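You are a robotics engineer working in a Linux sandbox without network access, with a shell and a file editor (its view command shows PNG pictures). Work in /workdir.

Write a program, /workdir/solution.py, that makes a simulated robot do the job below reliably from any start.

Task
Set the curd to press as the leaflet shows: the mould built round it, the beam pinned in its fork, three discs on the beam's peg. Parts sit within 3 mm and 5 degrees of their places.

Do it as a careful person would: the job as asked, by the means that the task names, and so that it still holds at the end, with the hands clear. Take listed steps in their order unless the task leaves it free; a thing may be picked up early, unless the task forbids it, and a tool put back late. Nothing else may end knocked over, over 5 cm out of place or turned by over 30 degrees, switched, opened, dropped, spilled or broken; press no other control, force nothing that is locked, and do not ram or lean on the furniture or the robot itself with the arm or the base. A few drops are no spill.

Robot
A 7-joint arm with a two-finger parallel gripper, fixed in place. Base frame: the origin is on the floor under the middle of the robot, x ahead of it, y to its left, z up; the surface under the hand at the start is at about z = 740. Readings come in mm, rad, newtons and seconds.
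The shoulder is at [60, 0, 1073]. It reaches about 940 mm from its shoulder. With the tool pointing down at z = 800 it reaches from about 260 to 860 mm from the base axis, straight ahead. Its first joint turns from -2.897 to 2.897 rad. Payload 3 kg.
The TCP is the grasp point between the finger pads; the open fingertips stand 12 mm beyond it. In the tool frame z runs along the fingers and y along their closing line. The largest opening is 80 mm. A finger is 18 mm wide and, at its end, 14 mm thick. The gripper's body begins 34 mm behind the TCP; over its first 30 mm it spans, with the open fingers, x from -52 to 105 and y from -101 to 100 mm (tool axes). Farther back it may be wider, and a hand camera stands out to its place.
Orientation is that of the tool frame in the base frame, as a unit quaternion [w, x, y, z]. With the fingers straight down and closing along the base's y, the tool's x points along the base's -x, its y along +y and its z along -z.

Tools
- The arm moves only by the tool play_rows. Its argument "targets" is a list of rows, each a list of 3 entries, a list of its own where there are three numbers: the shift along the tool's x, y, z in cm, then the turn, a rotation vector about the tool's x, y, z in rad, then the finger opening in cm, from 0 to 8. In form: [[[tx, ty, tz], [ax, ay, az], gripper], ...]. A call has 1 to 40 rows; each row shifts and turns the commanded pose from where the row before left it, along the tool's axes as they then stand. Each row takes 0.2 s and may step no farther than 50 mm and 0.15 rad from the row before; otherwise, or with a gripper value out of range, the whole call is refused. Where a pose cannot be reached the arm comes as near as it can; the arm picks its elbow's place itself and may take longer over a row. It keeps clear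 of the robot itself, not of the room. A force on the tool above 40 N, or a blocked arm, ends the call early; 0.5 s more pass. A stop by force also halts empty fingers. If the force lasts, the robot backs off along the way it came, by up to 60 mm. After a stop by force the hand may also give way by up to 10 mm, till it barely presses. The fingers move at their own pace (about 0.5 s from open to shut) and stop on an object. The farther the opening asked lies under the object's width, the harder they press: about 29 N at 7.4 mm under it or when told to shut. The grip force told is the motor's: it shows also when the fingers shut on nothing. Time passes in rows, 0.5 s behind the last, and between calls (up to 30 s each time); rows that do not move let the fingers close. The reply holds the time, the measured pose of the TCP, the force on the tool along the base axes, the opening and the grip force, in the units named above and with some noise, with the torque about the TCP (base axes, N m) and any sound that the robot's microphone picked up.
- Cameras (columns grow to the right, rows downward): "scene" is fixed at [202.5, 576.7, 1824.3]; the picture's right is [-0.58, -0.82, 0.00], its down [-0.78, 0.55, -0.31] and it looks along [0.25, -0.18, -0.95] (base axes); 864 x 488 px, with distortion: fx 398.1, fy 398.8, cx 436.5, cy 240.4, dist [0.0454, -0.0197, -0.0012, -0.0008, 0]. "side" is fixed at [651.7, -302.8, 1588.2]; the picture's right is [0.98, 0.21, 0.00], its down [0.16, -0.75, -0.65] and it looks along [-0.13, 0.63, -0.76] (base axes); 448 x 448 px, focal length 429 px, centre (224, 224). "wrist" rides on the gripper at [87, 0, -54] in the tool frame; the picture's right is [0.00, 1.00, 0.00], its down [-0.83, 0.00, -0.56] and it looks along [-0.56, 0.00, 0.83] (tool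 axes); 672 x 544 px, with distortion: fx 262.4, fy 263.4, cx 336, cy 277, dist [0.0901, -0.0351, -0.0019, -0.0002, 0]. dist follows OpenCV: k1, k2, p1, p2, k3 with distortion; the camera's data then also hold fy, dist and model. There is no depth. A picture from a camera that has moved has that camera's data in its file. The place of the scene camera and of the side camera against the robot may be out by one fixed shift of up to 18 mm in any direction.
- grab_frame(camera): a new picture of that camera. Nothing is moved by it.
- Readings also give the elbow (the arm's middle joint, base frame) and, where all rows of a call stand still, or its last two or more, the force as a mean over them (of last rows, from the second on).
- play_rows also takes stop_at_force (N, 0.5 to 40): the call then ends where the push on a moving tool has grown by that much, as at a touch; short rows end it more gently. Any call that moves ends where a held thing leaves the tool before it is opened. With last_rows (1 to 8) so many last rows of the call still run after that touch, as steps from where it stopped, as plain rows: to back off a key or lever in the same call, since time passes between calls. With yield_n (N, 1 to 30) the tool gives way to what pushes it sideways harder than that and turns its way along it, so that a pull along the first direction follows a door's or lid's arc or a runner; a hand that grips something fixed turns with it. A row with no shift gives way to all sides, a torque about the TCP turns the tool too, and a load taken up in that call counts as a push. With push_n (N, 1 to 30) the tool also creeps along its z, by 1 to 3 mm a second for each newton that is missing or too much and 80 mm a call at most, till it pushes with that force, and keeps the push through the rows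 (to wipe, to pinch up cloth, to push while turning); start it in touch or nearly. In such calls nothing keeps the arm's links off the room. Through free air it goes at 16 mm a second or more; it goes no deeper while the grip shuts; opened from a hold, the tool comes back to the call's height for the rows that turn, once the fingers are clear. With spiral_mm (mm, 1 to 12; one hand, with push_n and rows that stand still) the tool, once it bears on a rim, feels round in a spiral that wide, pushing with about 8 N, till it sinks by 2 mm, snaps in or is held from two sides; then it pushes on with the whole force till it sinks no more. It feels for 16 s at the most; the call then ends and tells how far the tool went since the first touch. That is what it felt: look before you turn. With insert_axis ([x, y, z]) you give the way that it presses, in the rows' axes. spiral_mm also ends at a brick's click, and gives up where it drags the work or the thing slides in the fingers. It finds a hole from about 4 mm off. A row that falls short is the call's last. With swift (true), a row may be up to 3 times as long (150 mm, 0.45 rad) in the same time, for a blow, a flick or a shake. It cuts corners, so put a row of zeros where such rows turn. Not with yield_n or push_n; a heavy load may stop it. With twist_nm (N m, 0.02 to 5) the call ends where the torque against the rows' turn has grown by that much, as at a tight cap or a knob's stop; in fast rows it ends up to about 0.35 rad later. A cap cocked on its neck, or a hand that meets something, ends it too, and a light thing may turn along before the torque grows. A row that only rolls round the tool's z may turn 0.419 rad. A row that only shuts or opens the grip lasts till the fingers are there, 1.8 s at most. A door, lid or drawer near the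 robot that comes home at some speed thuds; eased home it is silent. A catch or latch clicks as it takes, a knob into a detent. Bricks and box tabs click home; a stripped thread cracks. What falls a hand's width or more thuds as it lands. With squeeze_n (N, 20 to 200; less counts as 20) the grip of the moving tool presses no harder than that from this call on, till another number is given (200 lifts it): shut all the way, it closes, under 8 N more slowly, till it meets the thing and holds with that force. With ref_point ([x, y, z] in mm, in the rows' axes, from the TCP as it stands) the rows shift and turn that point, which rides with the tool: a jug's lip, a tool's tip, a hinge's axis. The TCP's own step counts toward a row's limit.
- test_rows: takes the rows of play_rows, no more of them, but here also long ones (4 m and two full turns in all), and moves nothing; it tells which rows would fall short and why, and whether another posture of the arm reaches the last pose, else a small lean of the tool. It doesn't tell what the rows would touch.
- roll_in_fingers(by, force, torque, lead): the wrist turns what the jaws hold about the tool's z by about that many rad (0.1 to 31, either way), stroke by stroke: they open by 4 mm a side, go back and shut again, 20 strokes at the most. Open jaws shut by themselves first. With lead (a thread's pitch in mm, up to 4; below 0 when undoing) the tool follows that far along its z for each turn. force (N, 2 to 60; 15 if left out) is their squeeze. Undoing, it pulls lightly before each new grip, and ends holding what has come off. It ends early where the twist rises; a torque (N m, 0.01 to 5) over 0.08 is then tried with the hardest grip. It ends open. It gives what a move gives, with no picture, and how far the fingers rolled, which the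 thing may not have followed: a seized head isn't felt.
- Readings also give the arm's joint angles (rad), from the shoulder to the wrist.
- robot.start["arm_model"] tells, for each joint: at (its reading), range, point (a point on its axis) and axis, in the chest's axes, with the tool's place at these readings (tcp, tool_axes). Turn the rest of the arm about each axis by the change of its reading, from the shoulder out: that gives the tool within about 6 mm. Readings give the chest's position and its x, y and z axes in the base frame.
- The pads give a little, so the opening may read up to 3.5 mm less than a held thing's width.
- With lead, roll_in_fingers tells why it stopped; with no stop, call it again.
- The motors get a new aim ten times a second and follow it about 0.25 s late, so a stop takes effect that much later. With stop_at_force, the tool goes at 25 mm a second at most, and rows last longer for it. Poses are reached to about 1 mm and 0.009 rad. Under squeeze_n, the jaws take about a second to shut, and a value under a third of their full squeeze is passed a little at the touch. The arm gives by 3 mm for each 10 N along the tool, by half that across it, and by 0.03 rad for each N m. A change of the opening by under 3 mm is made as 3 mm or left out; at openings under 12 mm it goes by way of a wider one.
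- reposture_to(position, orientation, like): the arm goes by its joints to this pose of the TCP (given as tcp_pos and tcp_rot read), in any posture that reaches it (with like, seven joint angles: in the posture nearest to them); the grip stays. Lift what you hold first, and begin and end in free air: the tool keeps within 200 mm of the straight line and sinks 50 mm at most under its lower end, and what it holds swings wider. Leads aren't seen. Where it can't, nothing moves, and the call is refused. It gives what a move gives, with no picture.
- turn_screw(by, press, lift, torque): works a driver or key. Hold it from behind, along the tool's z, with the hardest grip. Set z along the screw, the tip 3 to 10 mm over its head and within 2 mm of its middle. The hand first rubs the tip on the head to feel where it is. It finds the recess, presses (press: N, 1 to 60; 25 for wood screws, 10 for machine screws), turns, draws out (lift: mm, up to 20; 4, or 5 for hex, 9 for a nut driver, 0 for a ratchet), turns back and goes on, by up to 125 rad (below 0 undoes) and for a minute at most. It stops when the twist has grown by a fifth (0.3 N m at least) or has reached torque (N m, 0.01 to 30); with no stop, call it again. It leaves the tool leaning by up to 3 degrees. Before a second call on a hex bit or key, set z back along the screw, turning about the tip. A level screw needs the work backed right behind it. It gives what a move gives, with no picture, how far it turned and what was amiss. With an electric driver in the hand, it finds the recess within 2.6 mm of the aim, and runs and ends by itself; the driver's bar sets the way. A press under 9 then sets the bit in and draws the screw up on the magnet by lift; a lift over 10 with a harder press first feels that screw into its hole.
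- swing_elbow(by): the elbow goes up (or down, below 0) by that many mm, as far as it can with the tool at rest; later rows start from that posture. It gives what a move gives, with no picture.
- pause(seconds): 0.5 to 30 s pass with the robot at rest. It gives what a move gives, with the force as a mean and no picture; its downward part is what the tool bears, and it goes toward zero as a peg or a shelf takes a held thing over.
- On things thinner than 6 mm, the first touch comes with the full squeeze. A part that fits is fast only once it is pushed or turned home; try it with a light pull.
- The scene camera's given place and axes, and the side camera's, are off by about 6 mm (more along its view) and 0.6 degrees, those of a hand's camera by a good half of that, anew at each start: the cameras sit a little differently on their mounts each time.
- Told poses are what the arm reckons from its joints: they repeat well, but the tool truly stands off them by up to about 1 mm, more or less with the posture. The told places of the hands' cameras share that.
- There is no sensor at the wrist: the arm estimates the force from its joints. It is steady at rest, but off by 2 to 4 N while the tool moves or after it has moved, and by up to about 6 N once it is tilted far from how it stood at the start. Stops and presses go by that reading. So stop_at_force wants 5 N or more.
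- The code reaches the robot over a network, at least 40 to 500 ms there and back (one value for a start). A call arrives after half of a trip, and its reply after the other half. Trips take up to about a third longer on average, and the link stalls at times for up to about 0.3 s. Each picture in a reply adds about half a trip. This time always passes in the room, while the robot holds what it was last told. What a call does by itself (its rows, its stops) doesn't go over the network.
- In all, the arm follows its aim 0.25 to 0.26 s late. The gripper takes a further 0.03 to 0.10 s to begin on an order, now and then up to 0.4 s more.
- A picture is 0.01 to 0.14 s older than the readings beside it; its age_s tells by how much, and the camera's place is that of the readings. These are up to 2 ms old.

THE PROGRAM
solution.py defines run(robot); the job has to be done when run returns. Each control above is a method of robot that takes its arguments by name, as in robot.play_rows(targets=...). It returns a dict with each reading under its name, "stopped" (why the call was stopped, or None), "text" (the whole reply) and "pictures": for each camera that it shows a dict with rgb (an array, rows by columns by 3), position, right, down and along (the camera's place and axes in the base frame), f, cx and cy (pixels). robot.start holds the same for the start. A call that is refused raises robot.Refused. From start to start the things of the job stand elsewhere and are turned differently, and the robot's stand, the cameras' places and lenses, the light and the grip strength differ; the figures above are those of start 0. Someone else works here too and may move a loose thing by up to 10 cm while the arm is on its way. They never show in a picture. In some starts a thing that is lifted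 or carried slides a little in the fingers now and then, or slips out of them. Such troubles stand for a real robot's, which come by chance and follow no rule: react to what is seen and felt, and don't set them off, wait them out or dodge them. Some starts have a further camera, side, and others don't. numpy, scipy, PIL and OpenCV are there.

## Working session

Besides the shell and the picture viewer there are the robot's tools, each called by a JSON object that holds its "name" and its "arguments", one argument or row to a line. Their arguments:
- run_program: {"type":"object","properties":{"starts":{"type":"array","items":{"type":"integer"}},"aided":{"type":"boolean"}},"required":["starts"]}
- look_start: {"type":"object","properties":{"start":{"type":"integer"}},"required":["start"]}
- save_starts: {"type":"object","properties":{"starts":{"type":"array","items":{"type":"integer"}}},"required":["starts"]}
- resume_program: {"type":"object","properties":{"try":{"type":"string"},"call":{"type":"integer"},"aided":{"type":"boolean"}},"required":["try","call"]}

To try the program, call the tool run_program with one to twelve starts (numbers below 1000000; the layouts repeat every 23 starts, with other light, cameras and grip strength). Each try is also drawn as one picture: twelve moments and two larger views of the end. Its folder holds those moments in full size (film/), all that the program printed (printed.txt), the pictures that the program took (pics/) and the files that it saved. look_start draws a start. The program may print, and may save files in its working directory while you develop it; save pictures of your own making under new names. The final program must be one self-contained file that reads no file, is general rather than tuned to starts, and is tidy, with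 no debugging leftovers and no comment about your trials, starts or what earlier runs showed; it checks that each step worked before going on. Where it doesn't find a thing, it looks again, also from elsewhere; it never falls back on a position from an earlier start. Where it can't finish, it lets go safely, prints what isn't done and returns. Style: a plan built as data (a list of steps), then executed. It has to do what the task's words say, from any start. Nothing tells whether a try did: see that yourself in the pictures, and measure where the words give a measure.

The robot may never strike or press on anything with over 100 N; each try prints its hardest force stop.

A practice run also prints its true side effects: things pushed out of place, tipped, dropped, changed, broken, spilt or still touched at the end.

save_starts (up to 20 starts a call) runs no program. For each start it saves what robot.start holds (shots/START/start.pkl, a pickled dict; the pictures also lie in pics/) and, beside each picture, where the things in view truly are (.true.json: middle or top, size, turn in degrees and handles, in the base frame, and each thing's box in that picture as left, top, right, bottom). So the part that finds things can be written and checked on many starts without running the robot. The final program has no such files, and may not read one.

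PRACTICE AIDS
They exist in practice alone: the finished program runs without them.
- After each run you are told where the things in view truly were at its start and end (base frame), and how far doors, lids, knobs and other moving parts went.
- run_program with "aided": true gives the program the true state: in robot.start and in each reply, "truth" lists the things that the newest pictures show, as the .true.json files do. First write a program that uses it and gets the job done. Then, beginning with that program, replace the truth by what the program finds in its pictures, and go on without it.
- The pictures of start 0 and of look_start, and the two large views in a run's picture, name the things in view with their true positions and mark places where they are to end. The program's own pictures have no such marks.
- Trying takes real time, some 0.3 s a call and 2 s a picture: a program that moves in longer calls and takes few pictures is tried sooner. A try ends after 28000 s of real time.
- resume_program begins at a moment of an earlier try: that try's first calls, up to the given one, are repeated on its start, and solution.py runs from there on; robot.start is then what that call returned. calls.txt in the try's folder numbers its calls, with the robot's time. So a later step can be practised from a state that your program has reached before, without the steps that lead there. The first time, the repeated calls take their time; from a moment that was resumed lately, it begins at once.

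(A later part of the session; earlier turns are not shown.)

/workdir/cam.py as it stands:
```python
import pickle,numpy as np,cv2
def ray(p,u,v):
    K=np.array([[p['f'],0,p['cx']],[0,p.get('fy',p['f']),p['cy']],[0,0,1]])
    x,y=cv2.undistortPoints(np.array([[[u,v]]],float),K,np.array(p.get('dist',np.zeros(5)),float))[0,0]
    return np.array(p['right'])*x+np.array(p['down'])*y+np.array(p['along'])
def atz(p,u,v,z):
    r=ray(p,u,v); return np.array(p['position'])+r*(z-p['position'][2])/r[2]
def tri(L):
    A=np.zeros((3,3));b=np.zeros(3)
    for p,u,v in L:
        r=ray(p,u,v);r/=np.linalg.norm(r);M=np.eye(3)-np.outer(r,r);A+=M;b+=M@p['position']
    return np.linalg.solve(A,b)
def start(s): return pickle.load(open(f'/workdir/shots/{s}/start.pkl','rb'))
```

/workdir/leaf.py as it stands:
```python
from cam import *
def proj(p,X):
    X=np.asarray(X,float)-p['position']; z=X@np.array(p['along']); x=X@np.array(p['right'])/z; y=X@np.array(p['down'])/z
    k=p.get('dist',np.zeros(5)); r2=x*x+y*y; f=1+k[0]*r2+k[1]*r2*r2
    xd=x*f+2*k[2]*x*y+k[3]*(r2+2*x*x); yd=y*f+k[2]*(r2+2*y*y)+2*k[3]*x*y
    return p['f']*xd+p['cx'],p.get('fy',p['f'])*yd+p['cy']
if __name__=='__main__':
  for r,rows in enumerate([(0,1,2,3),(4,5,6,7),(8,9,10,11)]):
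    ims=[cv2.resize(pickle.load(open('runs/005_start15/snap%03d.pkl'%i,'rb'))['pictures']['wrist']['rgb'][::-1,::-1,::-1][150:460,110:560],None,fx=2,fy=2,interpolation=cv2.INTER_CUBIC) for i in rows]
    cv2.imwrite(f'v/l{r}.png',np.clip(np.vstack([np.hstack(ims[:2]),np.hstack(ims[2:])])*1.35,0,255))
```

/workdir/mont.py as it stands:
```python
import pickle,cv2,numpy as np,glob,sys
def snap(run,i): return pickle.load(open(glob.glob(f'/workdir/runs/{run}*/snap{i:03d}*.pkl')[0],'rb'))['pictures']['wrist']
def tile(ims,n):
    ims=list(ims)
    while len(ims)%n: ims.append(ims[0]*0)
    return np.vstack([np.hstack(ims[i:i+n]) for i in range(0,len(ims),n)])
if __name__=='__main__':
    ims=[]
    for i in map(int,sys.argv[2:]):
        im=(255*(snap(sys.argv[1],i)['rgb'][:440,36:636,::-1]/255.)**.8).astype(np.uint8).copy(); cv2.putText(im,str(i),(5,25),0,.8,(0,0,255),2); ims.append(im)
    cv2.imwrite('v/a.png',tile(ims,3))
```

View /workdir/v/a.png

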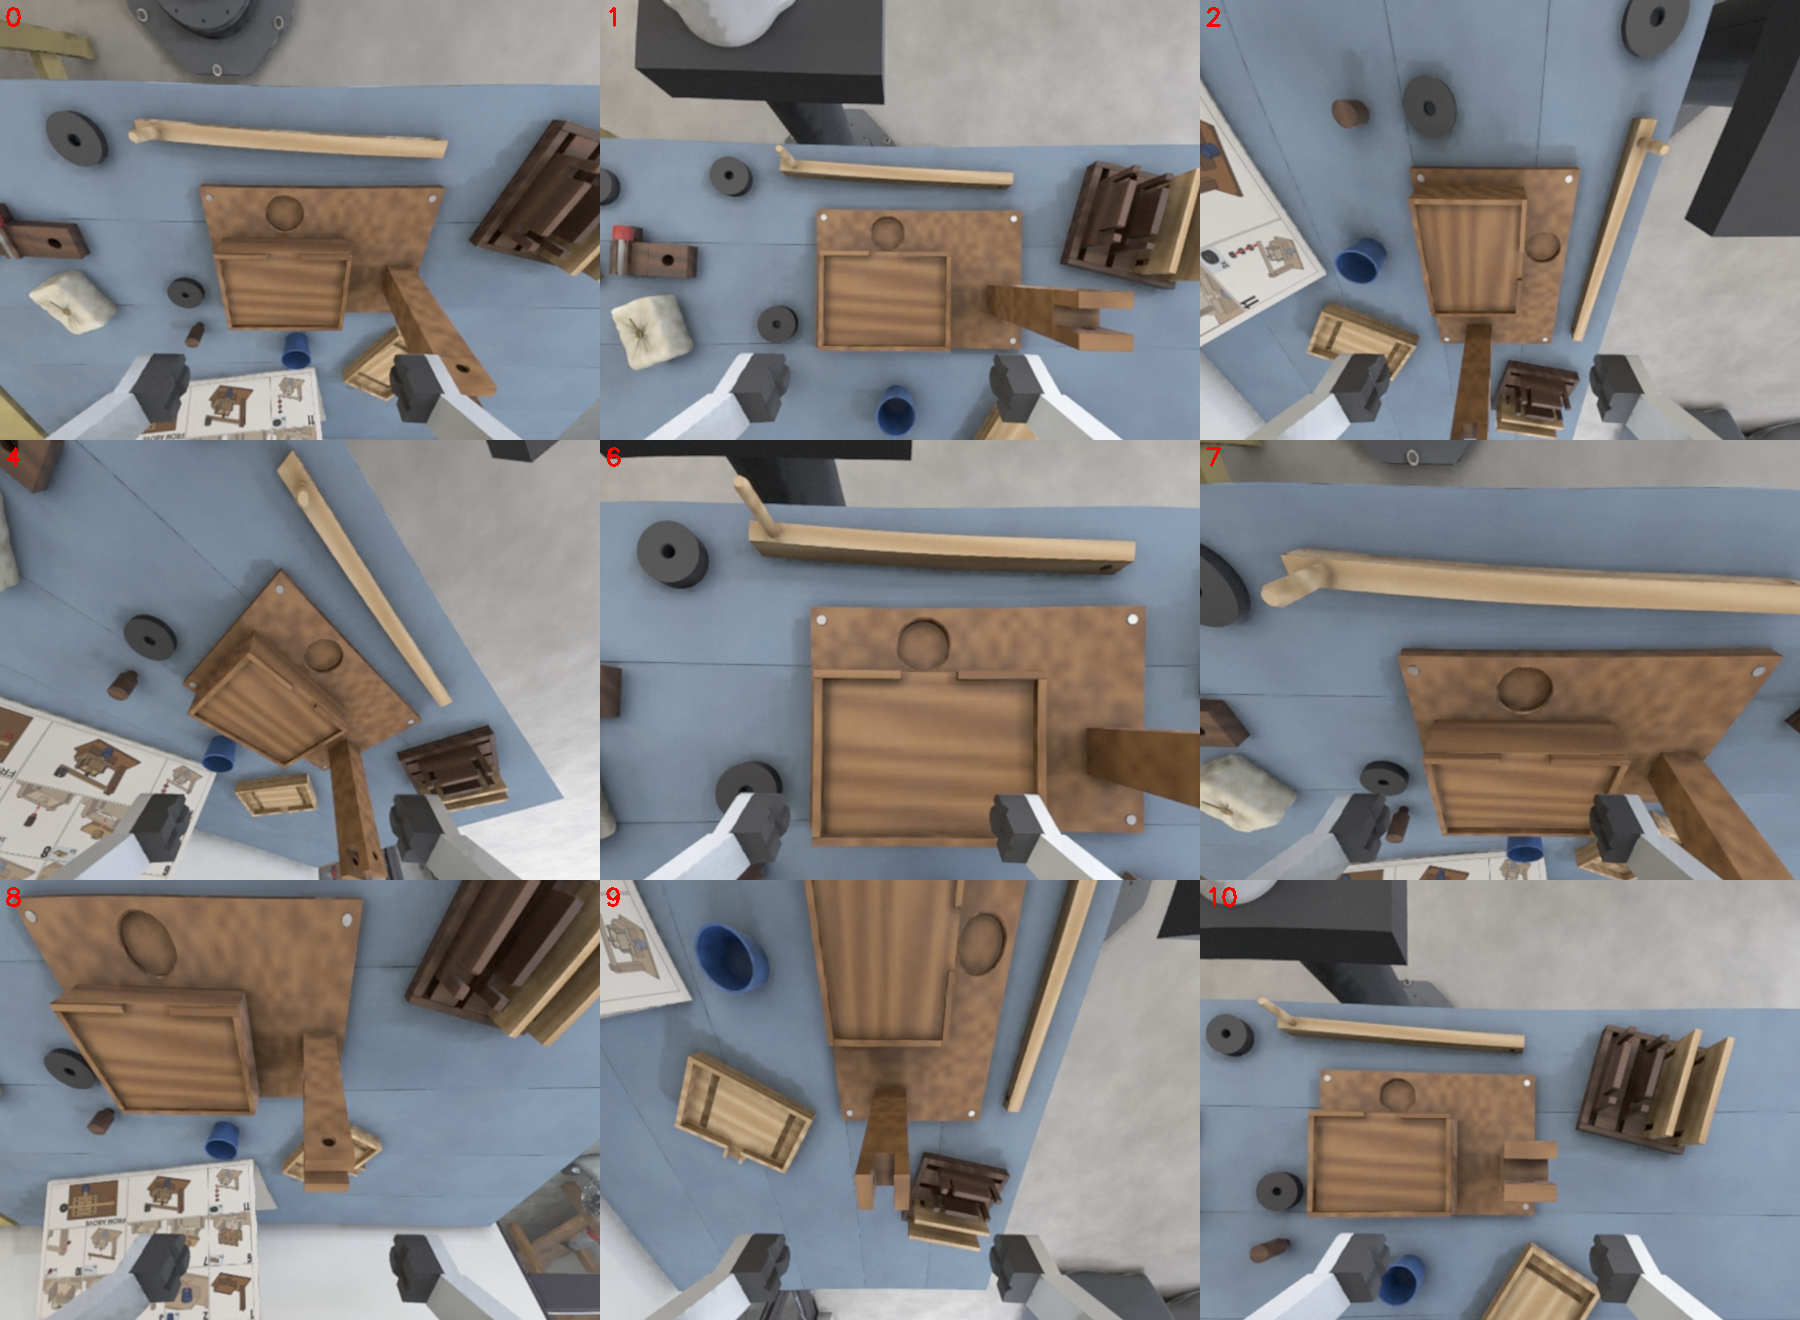

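```bash
cd /workdir; python3 mont.py 007 11 12 14 16 17 18 19 21 22; cp v/a.png v/b.png; python3 mont.py 007 23 24 38 26 27 28 29 30 32
```

```text
(no output)
```

View /workdir/v/b.png

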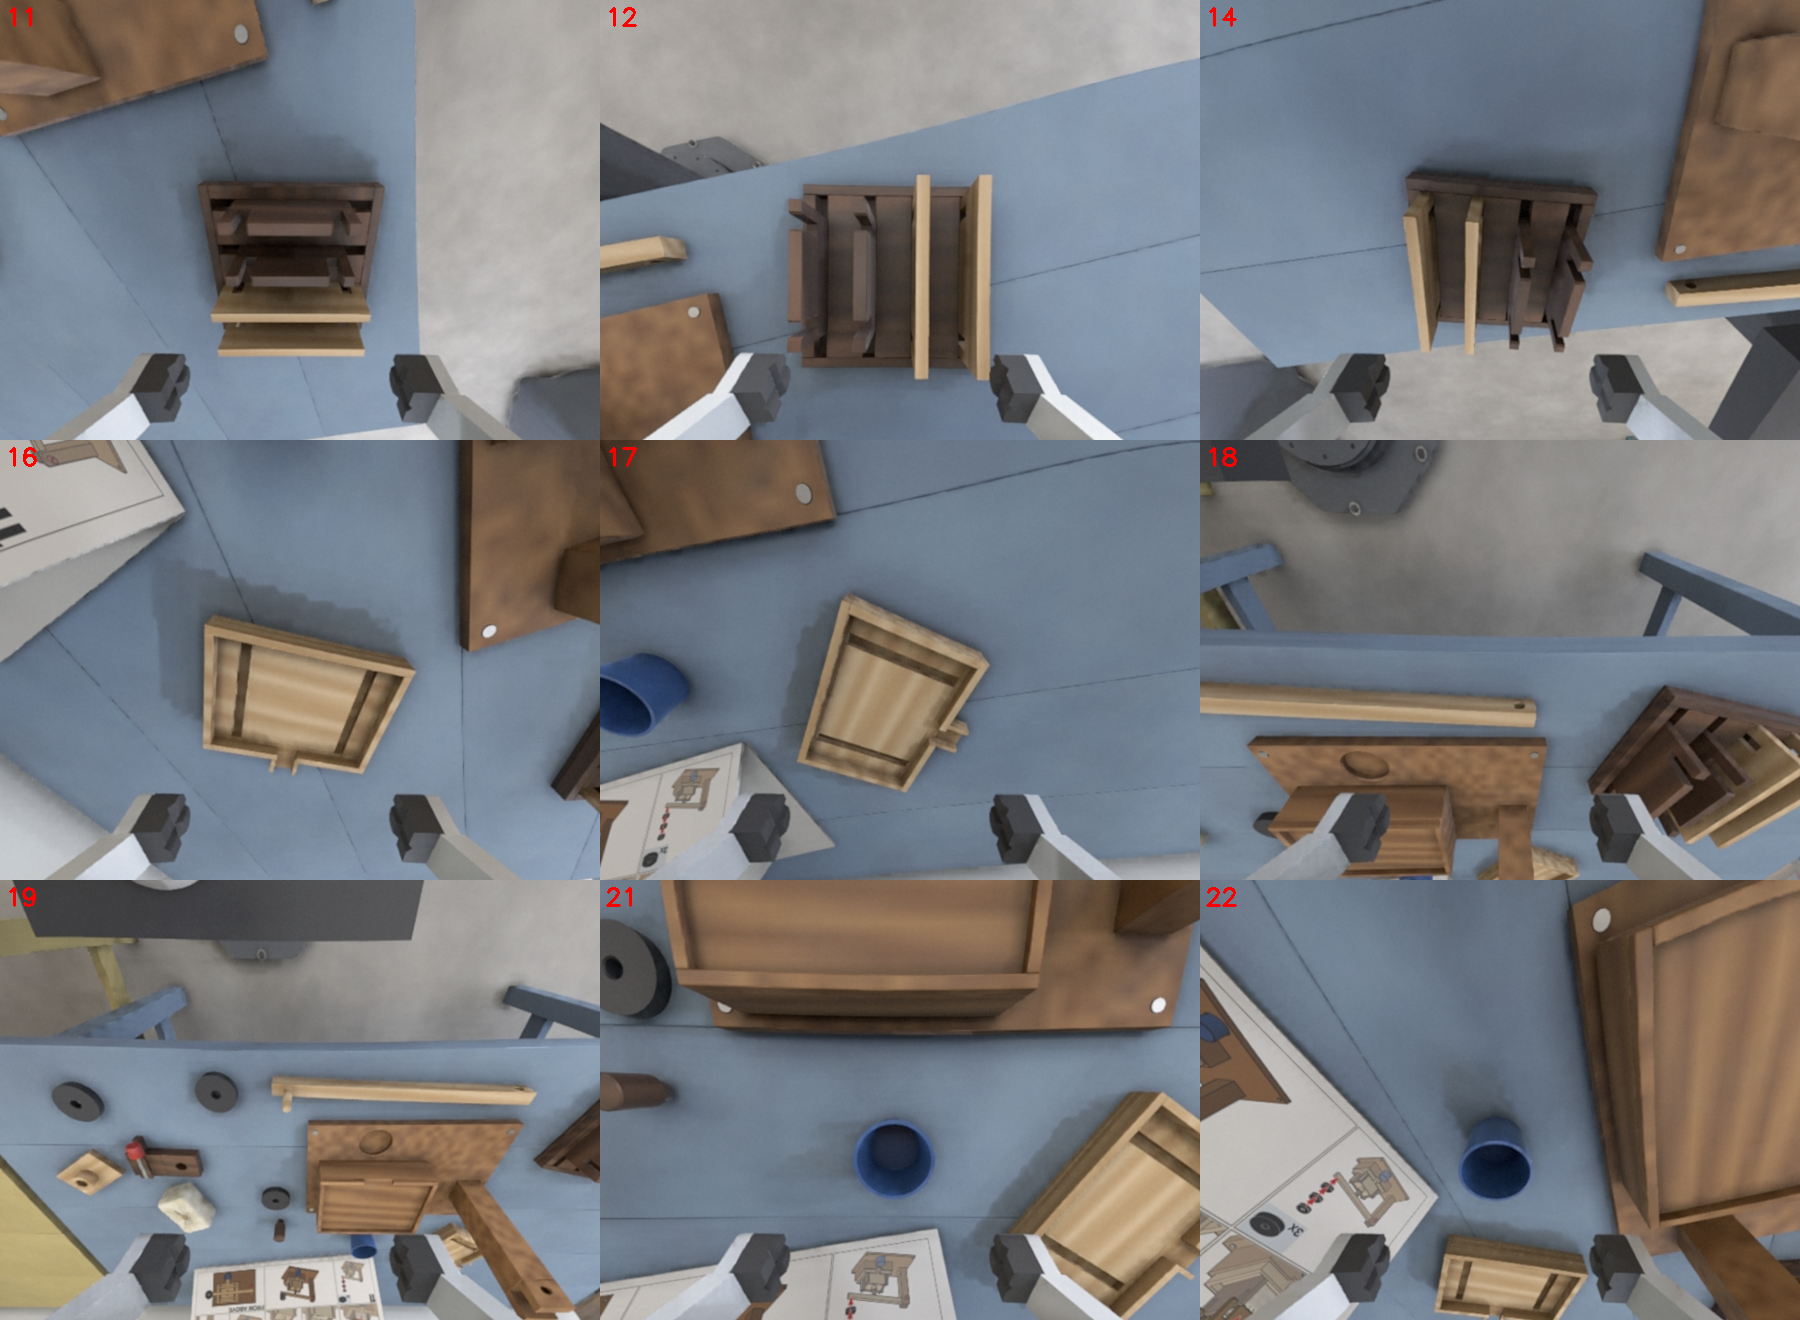

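View /workdir/v/a.png

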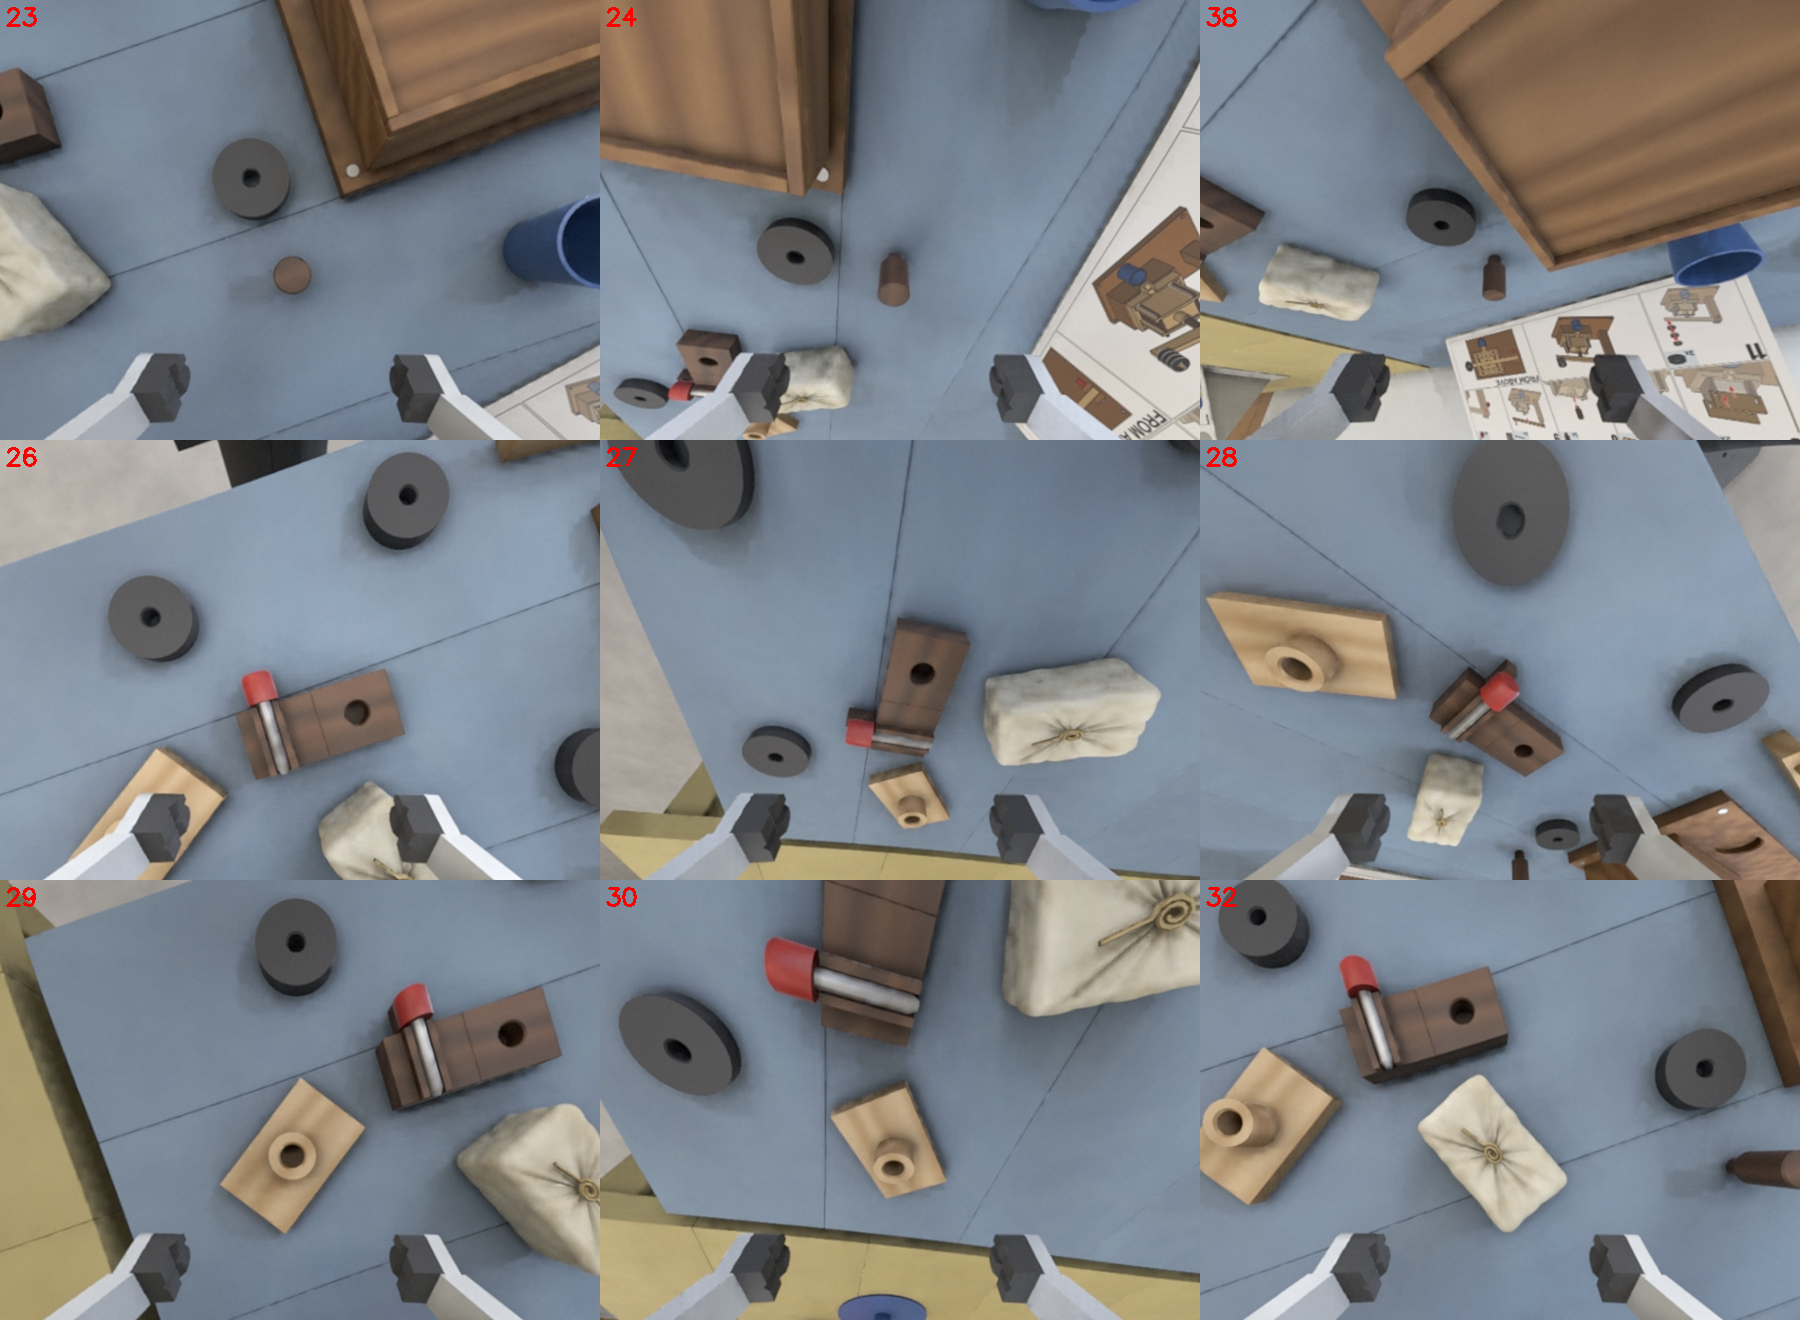

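```bash
cd /workdir; python3 - <<'E'
from cam import *
from mont import snap
from leaf import proj
S={i:snap('007',i) for i in range(39)}
def T(name,*obs):
    L=[(S[i],x%600+36,y%440) for i,x,y in obs]; X=tri(L)
    e=max(np.hypot(*(np.array(proj(p,X))-(u,v))) for p,u,v in L)
    print(name,X.round(1),'e%.1f'%e); return X
T('screw FR',(6,821,620),(10,1327,1078),(1,823,217),(7,1413,670),(2,1569,179))
T('screw FL',(6,1133,619),(10,1527,1083),(1,1014,218),(8,347,919),(9,972,1113))
T('screw BL',(6,1131,819),(10,1525,1207),(1,1013,341),(9,850,1113))
T('plate FR',(6,811,607),(10,1321,1069),(2,1579,168))
T('plate FL',(6,1145,606),(8,362,899),(9,980,1121))
T('rim FR',(6,814,671),(8,51,999),(1,819,251),(2,1526,199))
T('rim FL',(6,1047,679),(8,246,1011),(1,951,254),(9,948,1046))
T('rim BL',(6,1047,846),(8,256,1115),(1,951,351),(9,832,1046))
T('rim BR',(6,812,843),(8,119,1111),(1,817,350))
T('gapR',(6,901,671),(8,123,1003))
T('gapL',(6,958,672),(8,167,1005))
T('recess',(6,923,644),(8,148,943),(9,982,944),(7,1525,690))
T('post F',(10,1505,1141),(1,1075,291),(9,909,1210))
T('post F2',(10,1557,1142),(1,1134,292))
T('post Fin',(10,1505,1158),(1,1075,307))
T('post Bin',(10,1504,1184),(1,1075,334))
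T('post B',(10,1504,1201),(1,1075,350))
T('hole',(8,328,1142),(0,463,368))
T('slot floor',(10,1548,1160),(1,1100,310))
T('beam peg top',(6,739,481),(7,1271,594),(2,1664,150))
T('beam hole',(6,1106,567),(14,1690,286))
T('beam end',(6,1135,543),(10,1525,1036),(1,1013,174))
T('beam end2',(6,750,520),(2,1655,120))
print('drain')
T('c1',(16,204,626),(17,843,601)); T('c2',(16,415,671),(17,990,663)); T('c3',(16,363,773),(17,907,792)); T('c4',(16,203,748),(17,797,762))
for nm,i,pts,z in [('groove',16,[(243,644),(253,646),(235,734),(243,736),(369,671),(379,673),(336,752),(344,754)],752),('spout',16,[(270,771),(275,772),(292,774),(297,774),(278,752),(296,756)],758)]:
    c,s=np.cos(np.radians(148)),np.sin(np.radians(148))
    print(nm,[(np.array([[c,s],[-s,c]])@(atz(S[i],x%600+36,y%440,z)[:2]-[688,426])).round(1).tolist() for x,y in pts])
E
python3 - <<'E'
import sys; sys.path.insert(0,'/workdir')
from mont import *
def crop(i,x,y,w=75,k=4):
    im=snap('007',i)['rgb'][max(0,y-w):y+w,x-w:x+w,::-1]; im=(255*(im/255.)**.55).astype(np.uint8)
    return cv2.resize(im,(600,600),interpolation=cv2.INTER_CUBIC)
cv2.imwrite('/workdir/v/a.png',tile([crop(11,327,270,100),crop(13,336,277,110),crop(12,330,277,110),crop(17,340,260,105),crop(28,330,277,70),crop(30,290,100,100)],3))
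E
```

```text
screw FR [367.4 132.5 757.9] e5.4
screw FL [368.4 400.1 753.2] e3.6
screw BL [539.3 397.8 755. ] e3.3
plate FR [357.8 124.1 757.7] e4.6
plate FL [357.1 413.  750.7] e2.6
rim FR [418.8 140.4 799.3] e6.3
rim FL [422.  307.3 792.9] e3.1
rim BL [541.7 303.7 800.4] e3.5
rim BR [538.8 136.9 800.9] e2.6
gapR [417.6 201.3 796.3] e0.2
gapL [418.1 241.5 799.1] e1.5
recess [387.1 222.4 750.2] e4.3
post F [462.1 359.3 970.6] e31.7
post F2 [460.3 399.4 941.2] e0.2
post Fin [471.2 364.2 936. ] e0.4
post Bin [489.7 363.5 936.9] e1.0
post B [501.3 363.5 936.4] e0.6
hole [461.4 380.9 924. ] e0.1
slot floor [474.3 398.4 912.7] e2.4
beam peg top [300.4  97.9 808.4] e8.0
beam hole [317.5 383.7 744.3] e2.4
beam end [307.3 395.  758.4] e1.1
beam end2 [298.4  81.  769.8] e4.4
drain
c1 [646.4 365.8 784.7] e130.3
c2 [611.9 449.2 782.7] e80.0
c3 [657.7 426.7 845.9] e29.4
c4 [692.5 362.4 832.3] e59.2
groove [[-55.1, 53.5], [-47.8, 53.6], [-55.6, -31.9], [-48.3, -32.7], [42.4, 52.2], [50.5, 52.1], [41.1, -34.2], [49.3, -35.0]]
spout [[-17.9, -66.5], [-12.9, -66.9], [4.2, -66.3], [9.0, -65.2], [-14.1, -40.2], [3.3, -41.7]]
```

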